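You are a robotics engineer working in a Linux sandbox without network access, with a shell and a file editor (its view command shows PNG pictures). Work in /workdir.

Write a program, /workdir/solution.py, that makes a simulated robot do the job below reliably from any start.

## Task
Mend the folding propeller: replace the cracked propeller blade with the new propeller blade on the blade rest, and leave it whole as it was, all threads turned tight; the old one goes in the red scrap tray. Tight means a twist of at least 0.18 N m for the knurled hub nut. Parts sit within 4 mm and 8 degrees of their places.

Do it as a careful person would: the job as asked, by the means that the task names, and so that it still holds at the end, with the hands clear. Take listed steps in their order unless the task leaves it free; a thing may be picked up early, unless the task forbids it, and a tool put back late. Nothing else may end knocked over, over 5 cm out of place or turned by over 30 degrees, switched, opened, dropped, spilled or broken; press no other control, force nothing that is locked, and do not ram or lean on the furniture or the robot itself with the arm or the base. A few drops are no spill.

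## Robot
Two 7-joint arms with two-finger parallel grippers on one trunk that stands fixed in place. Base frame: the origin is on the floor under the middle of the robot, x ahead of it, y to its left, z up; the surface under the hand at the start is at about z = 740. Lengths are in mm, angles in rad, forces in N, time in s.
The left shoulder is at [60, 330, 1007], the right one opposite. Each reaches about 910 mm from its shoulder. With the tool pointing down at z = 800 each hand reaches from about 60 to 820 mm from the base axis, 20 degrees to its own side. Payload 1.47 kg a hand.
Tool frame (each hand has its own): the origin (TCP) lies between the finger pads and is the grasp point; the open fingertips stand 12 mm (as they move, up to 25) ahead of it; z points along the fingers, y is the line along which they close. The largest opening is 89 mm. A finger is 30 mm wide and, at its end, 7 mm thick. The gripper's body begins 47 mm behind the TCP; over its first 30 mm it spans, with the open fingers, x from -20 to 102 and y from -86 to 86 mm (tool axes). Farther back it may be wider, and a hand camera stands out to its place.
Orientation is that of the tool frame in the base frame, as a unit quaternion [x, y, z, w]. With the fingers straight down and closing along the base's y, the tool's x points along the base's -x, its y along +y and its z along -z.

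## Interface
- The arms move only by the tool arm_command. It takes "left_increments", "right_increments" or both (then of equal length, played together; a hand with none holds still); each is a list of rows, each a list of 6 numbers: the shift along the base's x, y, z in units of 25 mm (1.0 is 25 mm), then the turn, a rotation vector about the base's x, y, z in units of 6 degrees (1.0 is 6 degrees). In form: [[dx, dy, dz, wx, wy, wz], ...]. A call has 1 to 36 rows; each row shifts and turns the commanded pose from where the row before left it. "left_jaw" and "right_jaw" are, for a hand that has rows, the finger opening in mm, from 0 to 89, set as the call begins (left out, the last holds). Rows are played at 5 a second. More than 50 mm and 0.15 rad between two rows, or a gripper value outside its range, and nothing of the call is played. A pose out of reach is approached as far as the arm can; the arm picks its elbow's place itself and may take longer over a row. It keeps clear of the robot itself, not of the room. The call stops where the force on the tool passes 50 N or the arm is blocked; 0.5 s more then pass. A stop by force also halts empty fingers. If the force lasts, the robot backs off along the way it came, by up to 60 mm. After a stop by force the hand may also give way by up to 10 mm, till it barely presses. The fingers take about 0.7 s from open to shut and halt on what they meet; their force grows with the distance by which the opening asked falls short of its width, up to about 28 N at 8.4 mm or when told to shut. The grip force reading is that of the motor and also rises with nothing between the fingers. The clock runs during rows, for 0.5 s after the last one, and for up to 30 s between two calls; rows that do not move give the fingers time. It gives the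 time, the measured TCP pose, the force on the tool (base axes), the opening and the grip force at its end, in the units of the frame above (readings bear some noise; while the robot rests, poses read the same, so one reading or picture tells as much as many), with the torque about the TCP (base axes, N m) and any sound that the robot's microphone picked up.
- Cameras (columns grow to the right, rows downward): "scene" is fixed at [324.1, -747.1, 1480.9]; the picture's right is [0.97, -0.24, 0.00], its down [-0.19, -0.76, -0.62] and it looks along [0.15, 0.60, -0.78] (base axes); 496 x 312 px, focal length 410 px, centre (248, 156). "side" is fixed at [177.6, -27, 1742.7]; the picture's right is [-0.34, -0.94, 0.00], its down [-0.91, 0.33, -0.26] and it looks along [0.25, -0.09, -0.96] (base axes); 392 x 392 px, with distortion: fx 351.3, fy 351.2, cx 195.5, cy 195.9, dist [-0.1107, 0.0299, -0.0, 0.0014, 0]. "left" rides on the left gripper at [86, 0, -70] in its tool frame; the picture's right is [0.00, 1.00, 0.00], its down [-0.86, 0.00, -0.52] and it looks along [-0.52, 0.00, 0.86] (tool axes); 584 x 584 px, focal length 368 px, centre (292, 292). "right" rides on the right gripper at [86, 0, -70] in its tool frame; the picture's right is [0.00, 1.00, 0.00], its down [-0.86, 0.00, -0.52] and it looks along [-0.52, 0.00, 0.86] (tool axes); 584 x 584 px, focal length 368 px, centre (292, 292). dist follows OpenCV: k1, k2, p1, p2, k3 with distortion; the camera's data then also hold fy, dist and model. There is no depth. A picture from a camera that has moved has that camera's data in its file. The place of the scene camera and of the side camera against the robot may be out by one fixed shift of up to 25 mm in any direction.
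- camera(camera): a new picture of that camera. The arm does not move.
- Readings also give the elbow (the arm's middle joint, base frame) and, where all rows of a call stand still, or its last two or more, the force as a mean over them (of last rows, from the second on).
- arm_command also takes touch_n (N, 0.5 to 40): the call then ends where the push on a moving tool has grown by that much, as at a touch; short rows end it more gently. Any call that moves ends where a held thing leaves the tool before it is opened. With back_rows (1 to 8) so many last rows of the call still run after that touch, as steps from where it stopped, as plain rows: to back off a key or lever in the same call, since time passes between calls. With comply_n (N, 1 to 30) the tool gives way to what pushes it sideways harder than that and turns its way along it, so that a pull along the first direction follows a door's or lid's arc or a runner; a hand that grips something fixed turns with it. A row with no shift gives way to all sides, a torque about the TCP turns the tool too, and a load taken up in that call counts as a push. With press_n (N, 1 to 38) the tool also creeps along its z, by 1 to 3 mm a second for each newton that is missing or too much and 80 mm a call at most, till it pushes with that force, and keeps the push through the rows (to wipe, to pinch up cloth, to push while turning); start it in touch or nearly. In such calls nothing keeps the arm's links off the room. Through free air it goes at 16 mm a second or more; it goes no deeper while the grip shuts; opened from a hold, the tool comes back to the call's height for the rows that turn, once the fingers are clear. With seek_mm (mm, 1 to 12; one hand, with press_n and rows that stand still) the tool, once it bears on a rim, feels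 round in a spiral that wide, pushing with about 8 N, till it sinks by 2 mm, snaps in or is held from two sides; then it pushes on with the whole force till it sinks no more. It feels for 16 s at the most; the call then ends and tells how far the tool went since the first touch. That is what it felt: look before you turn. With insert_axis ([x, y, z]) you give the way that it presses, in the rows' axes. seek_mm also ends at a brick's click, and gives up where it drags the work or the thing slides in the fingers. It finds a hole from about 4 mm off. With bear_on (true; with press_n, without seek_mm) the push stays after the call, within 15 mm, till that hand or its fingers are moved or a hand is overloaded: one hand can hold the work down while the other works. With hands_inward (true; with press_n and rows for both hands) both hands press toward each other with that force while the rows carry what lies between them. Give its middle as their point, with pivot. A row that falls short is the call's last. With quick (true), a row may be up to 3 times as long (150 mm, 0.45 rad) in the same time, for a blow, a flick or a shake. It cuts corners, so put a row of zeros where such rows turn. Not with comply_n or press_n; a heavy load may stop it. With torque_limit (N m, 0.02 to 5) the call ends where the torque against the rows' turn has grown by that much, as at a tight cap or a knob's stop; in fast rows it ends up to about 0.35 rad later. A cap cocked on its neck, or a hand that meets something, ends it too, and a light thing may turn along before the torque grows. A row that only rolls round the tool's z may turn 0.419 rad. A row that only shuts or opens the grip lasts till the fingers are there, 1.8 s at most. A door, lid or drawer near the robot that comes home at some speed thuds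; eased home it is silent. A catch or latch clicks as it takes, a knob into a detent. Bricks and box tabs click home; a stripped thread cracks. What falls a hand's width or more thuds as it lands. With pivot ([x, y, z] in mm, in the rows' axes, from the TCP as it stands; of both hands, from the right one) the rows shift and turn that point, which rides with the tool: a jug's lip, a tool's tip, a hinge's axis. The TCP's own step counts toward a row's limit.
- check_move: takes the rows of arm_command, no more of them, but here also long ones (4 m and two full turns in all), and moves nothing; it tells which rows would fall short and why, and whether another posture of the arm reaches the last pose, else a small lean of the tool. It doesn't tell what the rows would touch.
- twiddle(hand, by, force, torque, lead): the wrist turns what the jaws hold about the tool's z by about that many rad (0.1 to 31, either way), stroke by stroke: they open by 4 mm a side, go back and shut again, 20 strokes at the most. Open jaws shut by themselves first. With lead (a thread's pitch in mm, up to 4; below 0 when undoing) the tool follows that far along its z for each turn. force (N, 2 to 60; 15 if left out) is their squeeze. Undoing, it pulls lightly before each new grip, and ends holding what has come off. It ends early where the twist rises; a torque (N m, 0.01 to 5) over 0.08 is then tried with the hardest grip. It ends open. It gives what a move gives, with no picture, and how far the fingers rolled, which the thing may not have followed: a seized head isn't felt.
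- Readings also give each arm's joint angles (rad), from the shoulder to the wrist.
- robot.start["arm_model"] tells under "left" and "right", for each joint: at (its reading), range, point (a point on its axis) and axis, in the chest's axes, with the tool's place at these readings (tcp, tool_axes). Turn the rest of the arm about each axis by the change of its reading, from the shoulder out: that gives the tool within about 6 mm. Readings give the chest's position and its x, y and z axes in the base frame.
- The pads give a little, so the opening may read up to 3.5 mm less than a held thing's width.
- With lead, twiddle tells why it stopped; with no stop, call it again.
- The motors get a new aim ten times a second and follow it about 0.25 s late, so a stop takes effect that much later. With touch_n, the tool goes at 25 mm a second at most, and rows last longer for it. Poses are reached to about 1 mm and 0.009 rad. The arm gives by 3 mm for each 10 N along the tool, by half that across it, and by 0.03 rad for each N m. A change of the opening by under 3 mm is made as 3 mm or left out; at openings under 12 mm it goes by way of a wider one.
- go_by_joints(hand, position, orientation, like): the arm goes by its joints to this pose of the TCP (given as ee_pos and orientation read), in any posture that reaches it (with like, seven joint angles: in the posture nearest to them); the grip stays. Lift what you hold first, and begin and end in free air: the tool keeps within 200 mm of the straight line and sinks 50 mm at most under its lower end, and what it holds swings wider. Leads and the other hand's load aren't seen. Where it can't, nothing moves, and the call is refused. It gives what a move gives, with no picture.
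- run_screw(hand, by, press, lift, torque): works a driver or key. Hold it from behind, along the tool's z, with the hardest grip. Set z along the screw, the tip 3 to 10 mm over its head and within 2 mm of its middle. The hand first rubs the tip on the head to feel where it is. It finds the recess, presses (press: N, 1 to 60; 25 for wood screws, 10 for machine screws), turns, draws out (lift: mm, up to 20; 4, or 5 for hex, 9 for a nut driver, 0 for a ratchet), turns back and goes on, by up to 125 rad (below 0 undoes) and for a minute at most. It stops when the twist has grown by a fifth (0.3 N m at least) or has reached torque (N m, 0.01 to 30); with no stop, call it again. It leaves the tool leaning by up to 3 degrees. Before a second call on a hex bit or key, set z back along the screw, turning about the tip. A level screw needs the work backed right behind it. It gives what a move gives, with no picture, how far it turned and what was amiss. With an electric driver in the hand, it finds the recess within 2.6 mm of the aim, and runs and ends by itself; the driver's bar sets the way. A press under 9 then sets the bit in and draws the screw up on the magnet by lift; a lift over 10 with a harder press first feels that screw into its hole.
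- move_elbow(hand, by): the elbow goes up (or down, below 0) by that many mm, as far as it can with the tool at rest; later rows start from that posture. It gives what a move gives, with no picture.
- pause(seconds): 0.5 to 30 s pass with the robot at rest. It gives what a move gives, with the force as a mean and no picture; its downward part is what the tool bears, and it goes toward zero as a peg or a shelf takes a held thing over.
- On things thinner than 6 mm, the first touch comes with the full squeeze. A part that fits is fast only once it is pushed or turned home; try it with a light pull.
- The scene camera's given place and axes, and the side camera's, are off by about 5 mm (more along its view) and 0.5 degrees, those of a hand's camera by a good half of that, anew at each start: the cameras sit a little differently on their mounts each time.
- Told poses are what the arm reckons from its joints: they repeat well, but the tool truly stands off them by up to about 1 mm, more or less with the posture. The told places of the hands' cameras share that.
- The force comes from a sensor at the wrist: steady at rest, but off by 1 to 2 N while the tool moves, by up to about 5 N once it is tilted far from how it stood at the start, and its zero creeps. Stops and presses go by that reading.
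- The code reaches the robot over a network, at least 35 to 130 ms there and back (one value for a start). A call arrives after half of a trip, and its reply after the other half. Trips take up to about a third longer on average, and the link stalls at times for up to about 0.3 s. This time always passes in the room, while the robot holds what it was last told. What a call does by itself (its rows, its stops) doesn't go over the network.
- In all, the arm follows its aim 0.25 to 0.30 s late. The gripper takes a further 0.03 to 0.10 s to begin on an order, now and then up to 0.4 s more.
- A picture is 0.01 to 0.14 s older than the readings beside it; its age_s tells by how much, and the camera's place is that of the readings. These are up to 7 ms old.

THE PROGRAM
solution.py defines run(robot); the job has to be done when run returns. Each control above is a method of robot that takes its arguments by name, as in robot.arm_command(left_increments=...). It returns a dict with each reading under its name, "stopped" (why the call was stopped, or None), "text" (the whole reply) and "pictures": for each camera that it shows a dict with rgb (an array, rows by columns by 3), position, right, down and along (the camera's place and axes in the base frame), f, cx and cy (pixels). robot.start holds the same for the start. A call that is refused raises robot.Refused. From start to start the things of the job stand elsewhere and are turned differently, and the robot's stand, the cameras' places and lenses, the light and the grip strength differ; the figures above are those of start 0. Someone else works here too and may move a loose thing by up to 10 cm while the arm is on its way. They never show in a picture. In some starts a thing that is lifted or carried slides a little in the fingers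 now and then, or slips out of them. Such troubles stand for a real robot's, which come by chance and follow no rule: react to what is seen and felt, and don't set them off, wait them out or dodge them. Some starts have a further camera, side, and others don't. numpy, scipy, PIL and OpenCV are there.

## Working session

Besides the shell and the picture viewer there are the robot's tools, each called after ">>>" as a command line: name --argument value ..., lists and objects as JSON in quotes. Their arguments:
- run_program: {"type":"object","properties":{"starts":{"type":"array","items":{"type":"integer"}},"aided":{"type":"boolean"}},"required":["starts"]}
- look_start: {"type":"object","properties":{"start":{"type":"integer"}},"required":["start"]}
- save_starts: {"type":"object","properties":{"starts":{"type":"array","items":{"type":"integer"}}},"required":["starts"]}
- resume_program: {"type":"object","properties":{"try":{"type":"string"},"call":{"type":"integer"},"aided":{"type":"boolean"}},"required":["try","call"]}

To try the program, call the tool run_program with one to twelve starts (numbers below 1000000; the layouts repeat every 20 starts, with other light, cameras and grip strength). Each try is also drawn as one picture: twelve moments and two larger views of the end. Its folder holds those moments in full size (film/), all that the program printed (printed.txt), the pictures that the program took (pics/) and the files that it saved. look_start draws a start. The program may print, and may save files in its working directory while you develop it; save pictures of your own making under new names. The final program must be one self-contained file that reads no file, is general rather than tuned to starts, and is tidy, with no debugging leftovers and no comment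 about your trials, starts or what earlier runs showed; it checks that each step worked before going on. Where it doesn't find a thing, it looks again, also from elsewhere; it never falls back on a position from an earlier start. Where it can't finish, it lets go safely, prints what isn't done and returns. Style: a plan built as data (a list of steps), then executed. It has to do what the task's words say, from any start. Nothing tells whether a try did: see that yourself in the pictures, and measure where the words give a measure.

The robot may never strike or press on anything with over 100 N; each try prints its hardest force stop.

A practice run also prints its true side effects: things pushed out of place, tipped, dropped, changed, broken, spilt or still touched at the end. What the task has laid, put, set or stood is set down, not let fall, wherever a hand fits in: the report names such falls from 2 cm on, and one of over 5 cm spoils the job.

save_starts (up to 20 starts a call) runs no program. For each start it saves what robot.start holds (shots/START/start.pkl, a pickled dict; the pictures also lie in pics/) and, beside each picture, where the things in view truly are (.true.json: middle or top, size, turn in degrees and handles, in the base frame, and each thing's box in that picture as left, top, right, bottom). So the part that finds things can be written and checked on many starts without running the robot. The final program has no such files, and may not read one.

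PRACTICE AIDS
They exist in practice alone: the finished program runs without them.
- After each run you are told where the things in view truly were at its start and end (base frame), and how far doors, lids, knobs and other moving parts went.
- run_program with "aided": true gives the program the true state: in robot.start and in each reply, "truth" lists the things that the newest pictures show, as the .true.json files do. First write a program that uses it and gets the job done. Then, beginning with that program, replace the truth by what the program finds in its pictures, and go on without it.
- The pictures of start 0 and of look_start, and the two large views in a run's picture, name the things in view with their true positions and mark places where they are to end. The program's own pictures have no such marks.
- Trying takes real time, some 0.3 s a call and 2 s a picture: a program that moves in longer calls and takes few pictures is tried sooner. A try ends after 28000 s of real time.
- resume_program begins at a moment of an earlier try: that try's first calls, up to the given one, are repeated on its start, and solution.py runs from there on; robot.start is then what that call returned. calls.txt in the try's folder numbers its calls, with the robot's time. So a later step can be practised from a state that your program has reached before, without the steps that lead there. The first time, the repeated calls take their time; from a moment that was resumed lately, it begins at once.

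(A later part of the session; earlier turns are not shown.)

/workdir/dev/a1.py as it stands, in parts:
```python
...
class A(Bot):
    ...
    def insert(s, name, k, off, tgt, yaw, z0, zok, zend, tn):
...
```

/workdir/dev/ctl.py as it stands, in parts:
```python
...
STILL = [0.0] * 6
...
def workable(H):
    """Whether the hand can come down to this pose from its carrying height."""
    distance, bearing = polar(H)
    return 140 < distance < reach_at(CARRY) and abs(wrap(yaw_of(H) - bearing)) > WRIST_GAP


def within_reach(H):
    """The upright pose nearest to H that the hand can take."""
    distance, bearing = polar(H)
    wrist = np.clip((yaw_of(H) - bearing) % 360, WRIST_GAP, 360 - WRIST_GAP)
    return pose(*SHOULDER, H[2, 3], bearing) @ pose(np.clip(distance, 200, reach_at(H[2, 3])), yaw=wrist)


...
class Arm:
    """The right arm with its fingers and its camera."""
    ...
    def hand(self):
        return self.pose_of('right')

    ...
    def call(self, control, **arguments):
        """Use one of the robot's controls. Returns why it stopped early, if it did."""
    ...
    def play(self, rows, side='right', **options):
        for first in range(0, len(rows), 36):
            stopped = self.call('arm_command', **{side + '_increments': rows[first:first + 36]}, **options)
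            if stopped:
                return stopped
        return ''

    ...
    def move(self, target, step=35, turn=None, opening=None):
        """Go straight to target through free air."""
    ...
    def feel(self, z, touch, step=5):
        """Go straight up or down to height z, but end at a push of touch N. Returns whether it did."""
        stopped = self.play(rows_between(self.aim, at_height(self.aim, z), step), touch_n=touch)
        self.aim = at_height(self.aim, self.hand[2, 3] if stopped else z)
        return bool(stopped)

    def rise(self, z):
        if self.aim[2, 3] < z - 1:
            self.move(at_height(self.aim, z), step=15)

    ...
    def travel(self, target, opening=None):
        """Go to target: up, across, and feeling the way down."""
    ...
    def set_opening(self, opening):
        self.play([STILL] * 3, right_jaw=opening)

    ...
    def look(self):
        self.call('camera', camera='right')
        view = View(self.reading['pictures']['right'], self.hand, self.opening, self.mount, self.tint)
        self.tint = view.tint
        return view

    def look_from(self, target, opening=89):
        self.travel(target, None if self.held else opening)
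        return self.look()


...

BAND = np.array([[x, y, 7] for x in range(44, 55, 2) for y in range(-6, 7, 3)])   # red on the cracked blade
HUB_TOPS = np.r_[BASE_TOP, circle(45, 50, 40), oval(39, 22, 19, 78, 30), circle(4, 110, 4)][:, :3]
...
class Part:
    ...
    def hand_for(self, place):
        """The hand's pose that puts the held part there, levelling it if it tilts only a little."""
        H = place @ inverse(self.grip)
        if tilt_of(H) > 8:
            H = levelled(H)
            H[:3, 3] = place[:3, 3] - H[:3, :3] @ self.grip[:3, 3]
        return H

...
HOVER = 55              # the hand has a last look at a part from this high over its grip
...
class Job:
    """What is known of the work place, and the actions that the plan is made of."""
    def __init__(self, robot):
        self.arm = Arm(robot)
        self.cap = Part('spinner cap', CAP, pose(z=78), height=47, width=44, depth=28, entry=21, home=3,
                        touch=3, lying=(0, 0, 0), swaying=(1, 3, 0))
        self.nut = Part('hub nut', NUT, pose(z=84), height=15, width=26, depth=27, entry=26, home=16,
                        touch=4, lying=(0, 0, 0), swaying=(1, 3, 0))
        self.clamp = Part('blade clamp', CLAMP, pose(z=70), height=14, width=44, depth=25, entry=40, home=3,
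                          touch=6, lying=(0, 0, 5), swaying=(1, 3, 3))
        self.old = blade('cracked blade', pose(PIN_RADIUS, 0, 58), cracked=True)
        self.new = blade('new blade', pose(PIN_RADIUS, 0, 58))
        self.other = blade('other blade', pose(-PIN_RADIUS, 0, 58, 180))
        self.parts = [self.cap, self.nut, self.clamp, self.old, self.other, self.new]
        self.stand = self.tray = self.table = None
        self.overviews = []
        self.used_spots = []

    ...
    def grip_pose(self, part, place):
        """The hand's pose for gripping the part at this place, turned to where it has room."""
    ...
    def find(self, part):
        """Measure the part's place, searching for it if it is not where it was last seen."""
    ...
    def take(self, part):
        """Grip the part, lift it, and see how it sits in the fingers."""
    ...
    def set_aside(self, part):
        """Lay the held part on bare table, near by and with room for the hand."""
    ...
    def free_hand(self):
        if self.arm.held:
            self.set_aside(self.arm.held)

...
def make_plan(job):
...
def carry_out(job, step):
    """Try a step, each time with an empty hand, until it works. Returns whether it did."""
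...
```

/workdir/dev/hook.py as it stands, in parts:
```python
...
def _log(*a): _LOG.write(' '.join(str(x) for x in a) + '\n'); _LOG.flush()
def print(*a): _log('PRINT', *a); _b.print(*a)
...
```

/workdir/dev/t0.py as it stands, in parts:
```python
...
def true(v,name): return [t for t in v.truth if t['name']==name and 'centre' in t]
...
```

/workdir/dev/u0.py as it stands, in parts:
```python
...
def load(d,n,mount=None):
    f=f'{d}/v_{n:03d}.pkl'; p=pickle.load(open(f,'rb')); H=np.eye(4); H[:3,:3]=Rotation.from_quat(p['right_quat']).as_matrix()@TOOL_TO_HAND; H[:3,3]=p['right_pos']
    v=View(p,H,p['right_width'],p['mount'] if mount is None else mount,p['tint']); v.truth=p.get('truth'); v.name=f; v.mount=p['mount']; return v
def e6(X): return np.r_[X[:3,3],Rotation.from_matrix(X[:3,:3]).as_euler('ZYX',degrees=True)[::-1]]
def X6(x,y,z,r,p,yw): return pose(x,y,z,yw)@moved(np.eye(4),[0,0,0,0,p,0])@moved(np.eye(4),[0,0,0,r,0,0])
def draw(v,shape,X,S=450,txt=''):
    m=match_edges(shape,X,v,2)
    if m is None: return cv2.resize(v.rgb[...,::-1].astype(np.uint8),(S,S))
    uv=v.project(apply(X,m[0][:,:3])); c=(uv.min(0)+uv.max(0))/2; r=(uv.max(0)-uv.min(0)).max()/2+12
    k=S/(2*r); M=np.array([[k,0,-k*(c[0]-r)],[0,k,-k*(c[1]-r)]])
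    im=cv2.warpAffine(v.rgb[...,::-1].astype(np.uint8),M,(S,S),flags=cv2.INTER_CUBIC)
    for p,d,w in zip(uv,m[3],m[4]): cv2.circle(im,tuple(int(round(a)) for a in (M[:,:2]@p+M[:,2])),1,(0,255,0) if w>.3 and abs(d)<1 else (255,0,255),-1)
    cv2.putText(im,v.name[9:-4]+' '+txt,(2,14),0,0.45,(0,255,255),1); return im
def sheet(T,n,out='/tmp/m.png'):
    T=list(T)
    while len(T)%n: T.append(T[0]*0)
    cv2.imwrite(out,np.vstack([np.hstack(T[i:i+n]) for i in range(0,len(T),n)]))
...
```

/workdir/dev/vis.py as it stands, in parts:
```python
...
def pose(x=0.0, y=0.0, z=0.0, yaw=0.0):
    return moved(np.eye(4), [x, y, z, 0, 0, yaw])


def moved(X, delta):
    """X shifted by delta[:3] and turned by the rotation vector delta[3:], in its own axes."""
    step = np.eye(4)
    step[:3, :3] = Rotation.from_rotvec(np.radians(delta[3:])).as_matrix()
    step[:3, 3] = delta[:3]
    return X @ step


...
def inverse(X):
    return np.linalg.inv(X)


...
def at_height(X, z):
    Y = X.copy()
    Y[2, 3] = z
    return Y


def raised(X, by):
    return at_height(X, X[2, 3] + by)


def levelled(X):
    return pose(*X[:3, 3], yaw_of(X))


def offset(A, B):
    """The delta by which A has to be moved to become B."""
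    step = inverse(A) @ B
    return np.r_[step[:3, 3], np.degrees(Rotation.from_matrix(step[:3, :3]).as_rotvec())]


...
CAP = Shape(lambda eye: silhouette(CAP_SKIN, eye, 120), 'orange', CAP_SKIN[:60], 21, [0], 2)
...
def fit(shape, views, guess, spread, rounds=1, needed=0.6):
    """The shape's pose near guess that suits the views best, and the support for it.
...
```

```bash
cd /workdir && cat > /tmp/a.py <<'E'
import sys; sys.path.insert(0,'dev'); exec(open('dev/u0.py').read().split("if __name__")[0])
T=[]
for d,n,g in (('runs/016_start64',42,(0.2,0.3,-27.9,-0.8,2.2,0)),('runs/016_start64',43,(-0.1,0.7,-27.4,-0.1,2.9,0)),('runs/016_start64',47,(-0.7,0.9,-26.9,0.3,3.3,0))):
    v=load(d,n); T.append(draw(v,CAP,v.hand@X6(*g),500,'fit'))
for d,n in (('runs/016_start64',42),('runs/016_start64',43),('runs/016_start64',47)):
    v=load(d,n); X,s=fit(CAP,[v],v.hand@pose(0,0,-28),[3,1,3,0,0,0],3,0.45); print(e6(inverse(v.hand)@X),s); T.append(draw(v,CAP,X,500,'level'))
sheet(T,3)
E
python /tmp/a.py; for d in runs/015_* runs/016_*; do echo $d pokes $(awk '/== snap the/,0' $d/log.txt | grep -c "move<travel<put_on") $(awk '/== snap the/,0' $d/log.txt | grep GRIP | head -2| sed 's/GRIP spinner cap//; s/  */ /g'|tr '\n' ' ') $(grep -o "mount.*" $d/log.txt | sed 's/stand.*//; s/  */ /g'); done
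```

```text
[  0.45   0.59 -27.5    0.     0.     0.  ] 0.767247889783451
[  0.23   0.71 -26.91  -0.     0.     0.  ] 0.7148255516039972
[ -0.28   0.82 -26.39  -0.     0.    -0.  ] 0.7387363242626134
runs/015_start41 pokes 1 [ 0.4 0.8 -26.6 0.9 2.5 0. ] [ 0.3 0.6 -26.4 0.9 -0.2 -0. ] mount [ 1.03 0.17 2.11 0.51 -0.31 0.26]
runs/015_start42 pokes 3 [ -0.8 -1.7 -27. 0.4 3.1 0. ] [ -1.9 -0.6 -26.9 0.6 3. 0. ] mount [-1.89 2.69 -9.26 -0.07 0.11 -0.28]
runs/015_start43 pokes 3 [ -0.2 0.7 -27.4 0. 1.8 0. ] [ 0. 0.4 -27.2 -0.1 0.5 0. ] mount [-0.22 -0.58 -1.28 -0.07 -0.03 -0.14]
runs/015_start44 pokes 3 [ -0. 0.2 -28.2 -0.4 1.2 -0. ] [ -0.7 0.7 -28.1 0.3 2.9 -0. ] mount [ 2.37 -0.46 3.74 0.33 0.08 -0.02]
runs/015_start45 pokes 2 [ -1. -0.5 -27.3 0.1 1.6 0. ] [ 0.1 -0.3 -27.1 -0.2 0.5 0. ] mount [-2.3 -0.72 -1.67 -0.12 -0.24 -0.01]
runs/015_start46 pokes 2 [ -0.9 -1.6 -26.1 0.9 -0.9 -0. ] [ -0.7 -0.7 -26.3 0.2 2.1 0. ] mount [ 0.64 -1.13 -2.51 0.3 -0.09 -0.18]
runs/015_start47 pokes 2 [ 0.6 1.2 -26.8 -0.1 1.6 -0. ] [ 0.1 1.3 -26.9 0.2 2. -0. ] mount [-0.41 4.48 5.56 -0.08 0.29 -0.23]
runs/015_start48 pokes 0 mount [ 1.38 3.42 4.96 -0.08 0.2 -0.03]
runs/015_start50 pokes 1 [ 0.3 0.1 -26.6 0.2 1.1 0. ] [ -0.5 -0.1 -26.6 -0.3 2.8 -0. ] mount [-2.2 -0.17 -7.13 0.13 0.02 0.12]
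runs/015_start51 pokes 1 [ -0.5 1.1 -26.4 -0.2 1.6 -0. ] [ 0.6 0.9 -26.3 0. -0.8 0. ] mount [-0.01 0.95 -1.12 -0.18 -0.2 0.11]
runs/015_start52 pokes 1 [ -0.3 1.1 -27.9 0.1 0.6 0. ] [ -0.9 0.8 -27.5 0.1 2. 0. ] mount [-0.45 2.13 -1.14 0. -0.01 0.06]
runs/015_start53 pokes 7 [ -1.3 -0.1 -26.8 -0. 1.8 -0. ] [ -2.5 1.2 -27.4 0.1 2.4 0. ] mount [ 1.11 -0.26 2.62 -0.12 -0.03 -0.11]
runs/016_start54 pokes 0 mount [ 2.4 0.88 1.8 -0.15 -0.2 -0.45]
runs/016_start55 pokes 2 [ 0.1 -1.1 -27. 0.1 1.3 0. ] [ -0.1 -1.1 -27.3 0. 2.2 0. ] mount [ 1.62 2.67 4.17 0.24 -0.01 0.11]
runs/016_start56 pokes 1 [ -0.8 0. -26.5 -0.7 0.5 -0. ] [ -0.4 0.2 -26.3 -0.2 -1. 0. ] mount [-2.39 -1.74 6.65 -0.11 0.35 0.36]
runs/016_start57 pokes 1 [ -0.1 -1.2 -27. -0.1 2.8 -0. ] [ -0.3 -0.5 -26.8 0. 2.4 -0. ] mount [ 0.43 2.11 -2.51 0.11 0.19 0.19]
runs/016_start58 pokes 3 [ 0.2 -1.2 -26.8 0.4 -0.6 -0. ] [ -0.5 -1. -26.8 0.3 2.1 0. ] mount [ 1.17 -0.3 -2.07 -0.02 0.07 0.18]
runs/016_start59 pokes 1 [ 0.3 0.4 -27. 0.2 -0.1 -0. ] [ 0.3 -0.3 -27.2 -0.1 1.3 0. ] mount [ 1.62 2.47 0.09 -0.21 -0.06 -0.21]
runs/016_start60 pokes 1 [ -0.4 0.5 -26.8 -0.1 1.9 -0. ] [ -0.6 0. -25.9 -0.3 1. 0. ] mount [-0.94 1.5 2.3 -0.03 0.22 0.23]
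runs/016_start61 pokes 1 [ -0.2 -0.8 -27.3 0.4 0.8 0. ] [ -0.1 -0.9 -27. 0.4 1.7 0. ] mount [ 3.74 2.4 3.31 -0.21 -0.04 -0.21]
runs/016_start62 pokes 1 [ -0.8 -1. -27. 0. 3.1 0. ] [ -1.2 0.1 -26.7 0.8 1. -0. ] mount [ 3.6 -0.08 -3.71 0.11 -0.45 0.03]
runs/016_start63 pokes 20 [ -0.4 1. -26.8 0.1 2. 0. ] [ -0.9 1. -26.7 0.1 2.4 0. ] mount [-1.15 0.94 -0.44 0.07 0.36 0.14]
runs/016_start64 pokes 90 [ 0.2 0.3 -27.9 -0.8 2.2 -0. ] [ -0.1 0.7 -27.4 -0.1 2.9 -0. ] mount [ 1.62 2.39 -2.96 -0.04 -0.12 -0.09]
runs/016_start65 pokes 1 [ -0.3 0.3 -26.7 0.2 1.9 0. ] [ -0.6 0.6 -26.7 0.2 2.1 0. ] mount [ 1.49 3.9 1.05 0.07 -0.18 -0.09]
```

View /tmp/m.png

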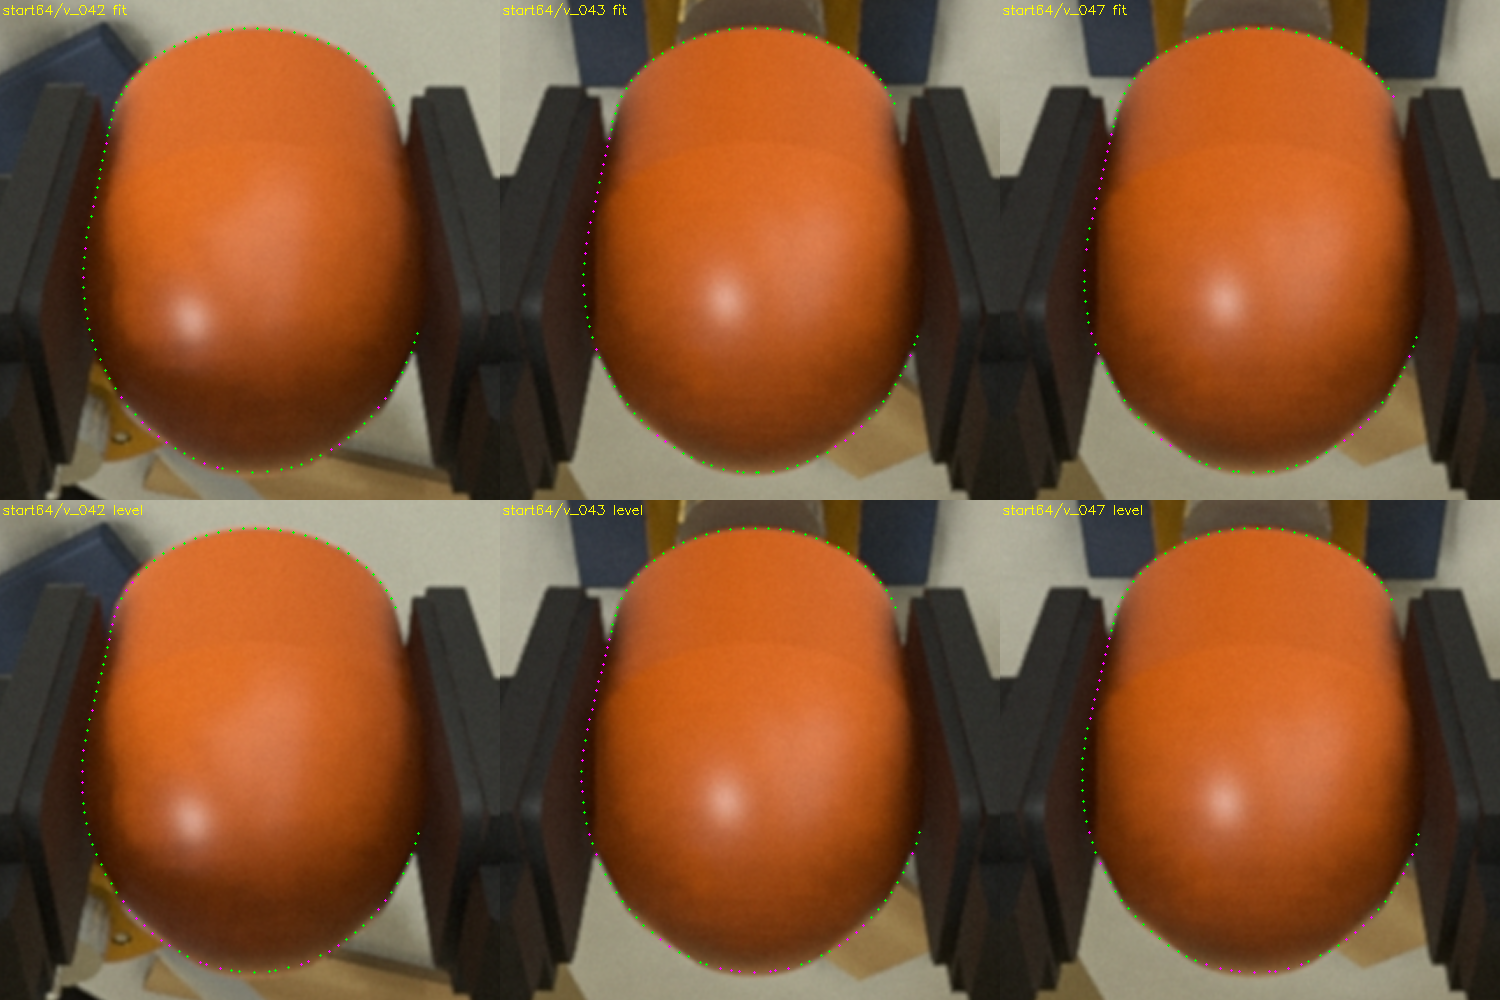

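```bash
cd /workdir && cat dev/vis.py dev/ctl.py > solution.py && cat >> solution.py <<'E'

def run(robot):
    arm = Arm(robot)
    np.set_printoptions(precision=1, suppress=True)
    def truth():
        arm.call('camera', camera='right')
        return [(t['name'], t.get('middle')) for t in arm.reading.get('truth', []) if t['name'] in ('spinner cap', 'motor stand', 'blade clamp', 'knurled hub nut')]
    S = pose(331.9, -207.9, 0, -100.6)
    arm.move(at_height(S, 915)); arm.move(at_height(S, 893)); print(arm.hand[:3,3], truth())
    for pitch in (0, -3):
      for dx in (-3,-1.5,0,1.5,3):
        row=[]
        for dy in (-3,-1.5,0,1.5,3):
            H = at_height(S @ pose(dx, dy), 858); H = moved(H,[0,0,0,0,pitch,0])
            arm.move(H); arm.move(H)
            arm.feel(843, 3, step=1.5)
            o = offset(S, arm.hand); row.append(f'({o[0]:4.1f},{o[1]:4.1f}) {o[2]:.0f}')
            arm.move(at_height(arm.aim, 858))
        print(pitch, ' '.join(row))
      print(arm.hand[:3,3], truth())
E
```

```text
(no output)
```

>>> resume_program --try "runs/016_start64" --call 201 --aided true

```text
start 64: the program ran to its end; ended at 942 s after 205 calls; force stops 0; side effects: fp spinner is still touched; picture: runs/017_start64/film.png
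truly, at the start (base frame, mm): motor stand middle [334.0, -205.0, 795.0], turned -100.0 degrees; propeller blade middle [291.0, -423.0, 753.0], turned -61.0 degrees; propeller blade middle [353.0, -101.0, 804.0], turned 80.0 degrees; blade clamp middle [334.0, -205.0, 817.0], turned -100.0 degrees; spinner cap middle [334.0, -205.0, 842.0], turned -100.0 degrees; cracked propeller blade middle [315.0, -310.0, 804.0], turned -100.0 degrees; red scrap tray top [286.0, 43.0, 744.0], turned -97.0 degrees; blade rest middle [293.0, -428.0, 751.0], turned -61.0 degrees; red scrap tray middle [286.0, 43.0, 755.0], turned -97.0 degrees; leaflet middle [700.0, -228.0, 873.0], turned -110.0 degrees
truly, at the end (base frame, mm): motor stand middle [331.0, -208.0, 795.0], turned -100.0 degrees; propeller blade middle [311.0, -312.0, 804.0], turned -101.0 degrees; propeller blade middle [349.0, -103.0, 804.0], turned 80.0 degrees; blade clamp middle [331.0, -207.0, 817.0], turned -100.0 degrees; spinner cap middle [334.0, -212.0, 854.0], turned -112.0 degrees; cracked propeller blade middle [288.0, 42.0, 748.0], turned -97.0 degrees; red scrap tray top [286.0, 43.0, 744.0], turned -97.0 degrees; blade rest middle [293.0, -428.0, 751.0], turned -61.0 degrees; red scrap tray middle [286.0, 43.0, 755.0], turned -97.0 degrees; leaflet middle [700.0, -228.0, 873.0], turned -110.0 degrees
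[ 330.8 -207.8  892.7] [('motor stand', None), ('blade clamp', None), ('knurled hub nut', None), ('spinner cap', None)]
0 (-3.1,-2.7) 854 (-3.1,-1.2) 854 (-3.3, 0.3) 854 (-2.9, 1.9) 853 (-2.9, 3.2) 854
0 (-1.7,-3.5) 854 (-1.6,-1.6) 852 (-1.0, 0.0) 852 (-1.6, 1.5) 854 (-1.7, 3.6) 853
0 (-0.2,-1.8) 852 ( 0.3,-1.1) 851 (-0.4,-0.1) 852 (-0.1, 1.9) 853 (-0.2, 3.0) 853
0 ( 0.9,-3.2) 854 ( 1.2,-1.4) 853 ( 0.5,-0.5) 852 ( 1.5, 1.2) 853 ( 1.2, 3.1) 853
0 ( 3.2,-3.1) 853 ( 3.1,-1.8) 853 ( 2.6,-0.2) 853 ( 3.5, 1.4) 853 ( 3.0, 3.6) 853
[ 334.6 -211.3  857.5] [('motor stand', None), ('blade clamp', None), ('spinner cap', None)]
-3 (-3.7,-2.5) 853 (-3.1,-1.5) 853 (-3.2, 0.3) 853 (-3.5, 2.2) 853 (-2.6, 3.1) 853
-3 (-1.5,-3.1) 853 (-1.4,-1.2) 852 (-1.3, 0.1) 852 (-1.8, 1.7) 853 (-1.9, 3.6) 853
-3 (-0.9,-1.9) 852 ( 0.3,-1.5) 852 (-0.5,-0.2) 852 (-0.5, 2.0) 853 (-0.2, 3.3) 853
-3 ( 1.3,-3.1) 853 ( 0.5,-1.0) 852 ( 0.9,-0.0) 854 ( 1.2, 1.8) 853 ( 1.3, 3.0) 853
-3 ( 2.4,-3.3) 854 ( 3.0,-1.1) 854 ( 2.6, 0.2) 853 ( 2.4, 2.3) 854 ( 3.2, 3.5) 854
[ 334.8 -211.7  857.5] [('motor stand', None), ('blade clamp', None), ('spinner cap', None)]
```

```bash
cd /workdir && cat dev/vis.py dev/ctl.py > solution.py && cat >> solution.py <<'E'

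def run(robot):
    arm = Arm(robot)
    np.set_printoptions(precision=1, suppress=True)
    S = pose(331.9, -207.9, 0, -100.6)
    arm.move(at_height(S, 915)); arm.move(at_height(S, 893))
    for touch in (6, 10):
      for dx in (-2,-1,0,1,2):
        row=[]
        for dy in (-2.5,-1.5,-0.5,0.5,1.5):
            H = at_height(S @ pose(dx, dy), 858)
            arm.move(H); arm.move(H)
            arm.feel(845, touch, step=1.5)
            o = offset(S, arm.hand); row.append(f'({o[0]:4.1f},{o[1]:4.1f}) {o[2]:.1f} F{arm.reading["right_contact_force"][2]:.0f}')
            arm.move(at_height(arm.aim, 858))
        print(touch, ' '.join(row))
      arm.move(at_height(S, 893)); arm.look()
    print(arm.sounds)
E
```

```text
(no output)
```

>>> resume_program --try "runs/016_start64" --call 201

```text
start 64: the program ran to its end; ended at 971 s after 206 calls; force stops 0; side effects: fp spinner is still touched; picture: runs/018_start64/film.png
truly, at the start (base frame, mm): motor stand middle [334.0, -205.0, 795.0], turned -100.0 degrees; propeller blade middle [291.0, -423.0, 753.0], turned -61.0 degrees; propeller blade middle [353.0, -101.0, 804.0], turned 80.0 degrees; blade clamp middle [334.0, -205.0, 817.0], turned -100.0 degrees; spinner cap middle [334.0, -205.0, 842.0], turned -100.0 degrees; cracked propeller blade middle [315.0, -310.0, 804.0], turned -100.0 degrees; red scrap tray top [286.0, 43.0, 744.0], turned -97.0 degrees; blade rest middle [293.0, -428.0, 751.0], turned -61.0 degrees; red scrap tray middle [286.0, 43.0, 755.0], turned -97.0 degrees; leaflet middle [700.0, -228.0, 873.0], turned -110.0 degrees
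truly, at the end (base frame, mm): motor stand middle [331.0, -208.0, 795.0], turned -100.0 degrees; propeller blade middle [311.0, -312.0, 804.0], turned -101.0 degrees; propeller blade middle [349.0, -103.0, 804.0], turned 80.0 degrees; blade clamp middle [331.0, -207.0, 817.0], turned -100.0 degrees; knurled hub nut middle [331.0, -208.0, 831.0], turned -141.0 degrees; spinner cap middle [331.0, -209.0, 889.0], turned -101.0 degrees; cracked propeller blade middle [288.0, 42.0, 748.0], turned -97.0 degrees; red scrap tray top [286.0, 43.0, 744.0], turned -97.0 degrees; blade rest middle [293.0, -428.0, 751.0], turned -61.0 degrees; red scrap tray middle [286.0, 43.0, 755.0], turned -97.0 degrees; leaflet middle [700.0, -228.0, 873.0], turned -110.0 degrees
6 (-0.9,-1.5) 846.8 F-0 (-1.4,-1.2) 851.8 F-0 (-1.2,-0.9) 846.8 F2 (-2.2, 1.0) 853.4 F-0 (-2.2, 2.2) 853.5 F-0
6 (-0.6,-2.1) 851.0 F0 (-1.1,-0.9) 846.8 F2 (-0.9,-0.5) 846.6 F2 (-0.8, 0.0) 852.3 F-0 (-1.5, 2.2) 853.2 F-1
6 (-0.1,-2.0) 851.1 F-0 (-0.2,-1.0) 846.7 F3 (-0.5,-0.4) 846.7 F2 (-0.0, 1.1) 853.4 F-0 (-0.0, 1.8) 853.5 F-0
6 ( 1.6,-2.2) 853.4 F-0 ( 0.4,-1.1) 851.0 F-0 ( 0.2,-0.5) 846.7 F1 ( 0.5, 1.0) 853.3 F-0 ( 0.5, 1.9) 853.6 F-1
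6 ( 2.2,-2.5) 853.5 F-0 ( 0.2,-1.1) 846.5 F2 ( 1.4,-0.4) 853.4 F-0 ( 1.7, 0.9) 853.2 F-0 ( 1.2, 2.2) 853.4 F-0
10 (-2.6,-1.8) 853.3 F0 (-1.2,-0.9) 846.6 F5 (-1.4,-0.5) 851.4 F-1 (-2.6, 1.3) 853.5 F-0 (-2.4, 2.4) 853.0 F-0
10 (-0.7,-1.7) 846.8 F2 (-0.7,-1.0) 846.6 F3 (-0.9,-0.3) 846.5 F3 (-0.6, 0.1) 846.5 F2 (-1.7, 2.3) 853.5 F-0
10 (-0.4,-1.8) 850.9 F0 (-0.5,-0.5) 846.8 F3 (-0.0,-0.3) 846.6 F4 (-0.4, 1.8) 853.4 F-0 ( 0.4, 2.1) 853.6 F0
10 ( 0.2,-1.3) 846.5 F3 ( 0.2,-1.0) 846.8 F2 ( 0.2,-0.6) 846.8 F1 ( 0.3, 1.0) 853.3 F0 ( 0.1, 2.1) 853.4 F-0
10 ( 1.5,-1.7) 853.4 F-0 ( 0.2,-1.1) 846.8 F0 ( 2.0, 0.2) 853.4 F-0 ( 1.5, 0.9) 853.5 F0 ( 1.6, 1.9) 853.4 F-0
```

```bash
cd /workdir && grep -B4 -A9 "slipped" runs/016_start63/log.txt | grep -v "PIC\|look<" | cut -c1-175
```

```text
 62 move<travel<lay<set_aside                    t=274 [ 429.7 -230.9  914.1   -0.2   -0.1   -7.5] F=[0.1, -0.1, -0.4] w=26.1 j7=-156  
 63 move<travel<lay<set_aside                    t=276 [ 430.  -120.1  914.4    0.1    0.1  -57.1] F=[0.3, -0.4, -0.6] w=26.1 j7=-94  
 64 move<travel<lay<set_aside                    t=278 [ 580.6 -119.8  913.8    0.4   -0.3  -57.6] F=[0.2, 0.1, -0.4] w=26.1 j7=-100  
 65 feel<travel<lay<set_aside                    t=280 [ 580.  -120.1  869.2    0.4   -0.3  -57.6] F=[0.4, -0.1, -0.2] w=0.0 j7=-99 stopped in row 10 (right hand): the held th
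PRINT While trying to undo the hub nut: the hub nut slipped out of the fingers.
 66 move<rise<travel<look_from                   t=282 [ 579.8 -119.9  915.5    0.4   -0.3  -57.6] F=[0.2, -0.1, -0.2] w=0.0 j7=-100  
 67 move<travel<look_from<look_closely           t=284 [ 415.1 -230.6  914.6    0.2   -0.   -87.2] F=[0.5, -0.2, 0.0] w=41.6 j7=-77  
 68 feel<travel<look_from<look_closely           t=285 [ 414.8 -230.5  906.8    0.2   -0.   -87.2] F=[0.4, 0.2, 0.0] w=41.6 j7=-77  
    FIT BASE check_stand pic17 s=0.77 col=0.53 X=[ 414.8 -230.9  740.     0.     0.   -87.5] d=[ 0.3  0.2  0.   0.   0.  -0. ]
    FIT NUT borne_out pic17 s=0.30 col=0.07 X=[ 414.3 -230.7  826.5    0.     0.   -87.4] d=[ 0.1 -0.3  2.5  0.   0.  -0. ]
    FIT NUT borne_out pic17 s=0.36 col=1.00 X=[ 419.7 -330.8  741.3    0.     0.     0. ] d=[-0.3  1.5  1.3  0.   0.   0. ]
    FIT NUT borne_out pic17 s=0.29 col=0.78 X=[ 594.6 -235.3  740.5    0.     0.     0. ] d=[1.5 1.9 0.5 0.  0.  0. ]
--
169 feel<reach_for<take<bring                    t=478 [ 581.5 -120.7  766.7   -0.2    0.1  -60.3] F=[0.6, -0.1, 0.5] w=41.9 j7=-85  
170 set_opening<take<bring<tighten               t=479 [ 581.8 -120.6  766.7   -0.1    0.1  -60.2] F=[0.5, 0.1, 0.6] w=25.7 j7=-85  
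171 feel<take<bring<tighten                      t=482 [ 581.8 -120.7  796.5   -0.1    0.1  -60.3] F=[0.4, 0.0, 0.0] w=25.7 j7=-86  
172 move<rise<take<bring                         t=485 [ 581.8 -120.7  914.8   -0.1    0.1  -60.2] F=[0.3, 0.2, 0.1] w=0.0 j7=-90 stopped in row 9 (right hand): the held thing
PRINT While trying to put the hub nut back and tighten it: the hub nut slipped out of the fingers.
173 move<travel<look_from<look_closely           t=486 [ 581.8 -120.7  914.6   -0.1    0.1  -60.2] F=[0.5, -0.2, -0.1] w=41.9 j7=-90  
174 feel<travel<look_from<look_closely           t=490 [ 582.2 -120.4  821.6   -0.1    0.1  -60.2] F=[0.4, -0.4, 0.5] w=41.9 j7=-87  
    FIT NUT borne_out pic40 s=0.93 col=1.00 X=[ 582.7 -120.   739.9    0.     0.     0. ] d=[0.9 0.6 0.3 0.  0.  0. ]
176 move<travel<reach_for<take                   t=492 [ 583.1 -119.7  821.7   -0.1    0.1  -60.2] F=[0.5, 0.0, 0.3] w=41.9 j7=-87  
177 feel<reach_for<take<bring                    t=494 [ 583.  -119.8  766.3   -0.1    0.1  -60.3] F=[0.5, -0.2, 0.3] w=41.9 j7=-85  
178 set_opening<take<bring<tighten               t=496 [ 583.  -119.9  766.4   -0.1    0.1  -60.2] F=[0.4, -0.2, 0.4] w=25.7 j7=-85  
179 feel<take<bring<tighten                      t=499 [ 582.6 -120.3  796.6   -0.1    0.1  -60.3] F=[0.4, -0.3, -0.1] w=25.7 j7=-86  
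--
212 feel<reach_for<take<bring                    t=696 [ 593.2 -204.3  767.4    0.     0.2  -87.5] F=[0.7, 0.0, 0.2] w=60.4 j7=-72  
213 set_opening<take<bring                       t=698 [ 593.4 -203.8  767.1   -0.3   -0.2  -87.6] F=[0.6, 0.1, 0.3] w=43.9 j7=-72  
214 feel<take<bring                              t=701 [ 593.1 -204.   792.5   -0.2   -0.1  -87.6] F=[0.5, -0.2, 0.0] w=43.9 j7=-73  
215 move<rise<take<bring                         t=702 [ 593.4 -203.6  854.5   -0.2    0.   -87.5] F=[0.6, 0.1, 0.3] w=0.0 j7=-74 stopped in row 5 (right hand): the held thing
PRINT While trying to snap the spinner cap back on: the spinner cap slipped out of the fingers.
216 move<travel<look_from<look_closely           t=703 [ 593.4 -203.6  854.8   -0.2    0.   -87.5] F=[0.5, -0.3, 0.1] w=60.1 j7=-74  
217 feel<travel<look_from<look_closely           t=705 [ 592.7 -203.8  822.3   -0.2    0.   -87.5] F=[0.7, -0.1, 0.5] w=60.1 j7=-73  
    FIT CAP borne_out pic46 s=0.92 col=1.00 X=[ 590.8 -204.7  739.6    0.     0.   -87.4] d=[ 0.5 -2.3  0.2  0.   0.   0. ]
219 move<travel<reach_for<take                   t=706 [ 591.1 -205.3  822.4   -0.2    0.   -87.5] F=[0.4, 0.0, 0.4] w=60.1 j7=-74  
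220 feel<reach_for<take<bring                    t=709 [ 590.7 -204.8  767.4   -0.2    0.   -87.5] F=[0.5, -0.1, 0.3] w=60.1 j7=-72  
221 set_opening<take<bring                       t=711 [ 590.5 -204.8  767.1   -0.2    0.   -87.5] F=[0.6, -0.2, 0.3] w=42.2 j7=-72  
222 feel<take<bring                              t=713 [ 591.  -204.9  792.6    0.     0.   -87.5] F=[0.6, -0.2, 0.1] w=42.2 j7=-73  
```

```bash
cd /workdir && python - <<'E'
p='dev/ctl.py'; s=open(p).read()
def rep(a,b):
    global s
    assert s.count(a)==1,(s.count(a),a); s=s.replace(a,b)
rep("touch=3, lying=(0, 0, 0)","touch=8, lying=(0, 0, 0)")
open(p,'w').write(s)
E
cat > dev/droptest.py <<'E'

def run(robot):
    job = Job(robot); plan = make_plan(job); arm = job.arm
    rng = np.random.default_rng(int(robot.start['pictures']['right']['rgb'].sum()) % 100000)
    for step in plan[:3]: carry_out(job, step)
    for part in (job.cap, job.nut, job.clamp, job.old, job.new):
        try:
            _log('== drop', part.name)
            job.find(part); job.take(part)
            H = at_height(levelled(part.hand_for(job.stand @ part.seat)), rng.choice([893, 905, 915]))
            if not workable(H): H = H @ pose(yaw=180)
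            arm.travel(H); arm.travel(H); arm.held = None
            centred = rng.random() < 0.5
            if centred: arm.set_opening(part.width + 5); r = 0
            else:
                a, r = rng.uniform(0, 360), rng.uniform(0, 50)
                D = pose(yaw=a) @ pose(1, yaw=-a)
                arm.move(within_reach(at_height(H @ moved(np.eye(4), np.r_[D[:3, 3] * r, 0, 0, 0]), 915)))
                arm.move(within_reach(at_height(arm.aim @ moved(np.eye(4), np.r_[D[:3, 3] * 60, 0, 0, 0]), 915)), opening=part.width + 5)
            arm.play([STILL] * 8)
            a = arm.look_from(within_reach(job.stand @ pose(0, 0, 280, 90)))
            b = arm.look_from(within_reach(job.stand @ pose(0, 0, 280, -90)))
            key = {'new blade': 'propeller blade', 'cracked blade': 'cracked propeller blade', 'hub nut': 'knurled hub nut'}.get(part.name, part.name)
            T = [t for t in arm.reading['truth'] if t['name'] == key]
            _log('DROP', part.name, 'centred' if centred else f'r={r:.0f}', 'pics', a.n, b.n, [{k: v for k, v in t.items() if k not in ('box', 'name')} for t in T])
            try:
                seat = job.stand @ part.seat
                v = arm.look_from(raised(job.grip_pose(part, seat), HOVER), part.opening)
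                X, s = fit(part.shape, [v], raised(seat, 4), np.r_[0.5, 0.5, 5, part.lying], 2, 0.4)
                part.place = None
                if s > 0.6:
                    part.place = X; job.take(part); job.set_aside(part); _log('WAS ON HUB')
            except Trouble as t: _log('TROUBLE2', t); job.free_hand()
        except Trouble as t:
            _log('TROUBLE', t)
            try: job.free_hand()
            except Trouble: return
    arm.rise(1000)
E
cat dev/vis.py dev/ctl.py dev/hook.py dev/droptest.py > solution.py; python -m py_compile solution.py; python - <<'E'
import json,glob
f=glob.glob('/workdir/shots/*/pics/*right*.true.json')[0]; print(open(f).read()[:600])
E
```

```text
{"time_s": 0.0, "things": [{"name": "motor stand", "centre": [414.0, -230.0, 795.0], "size": [160.0, 110.0, 110.0], "yaw": -87.0, "tilt": 0, "foot_top_z": [740.0, 850.0], "box": [432, 32, 584, 181]}, {"name": "propeller blade", "centre": [406.0, -477.0, 753.0], "size": [181.0, 31.0, 12.0], "yaw": -116.0, "tilt": 3, "foot_top_z": [744.0, 761.0], "box": [143, 42, 345, 161]}, {"name": "propeller blade", "centre": [409.0, -124.0, 804.0], "size": [181.0, 31.0, 12.0], "yaw": 93.0, "tilt": 0, "foot_top_z": [798.0, 810.0]}, {"name": "blade clamp", "centre": [414.0, -231.0, 817.0], "size": [72.0, 44.0,
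```

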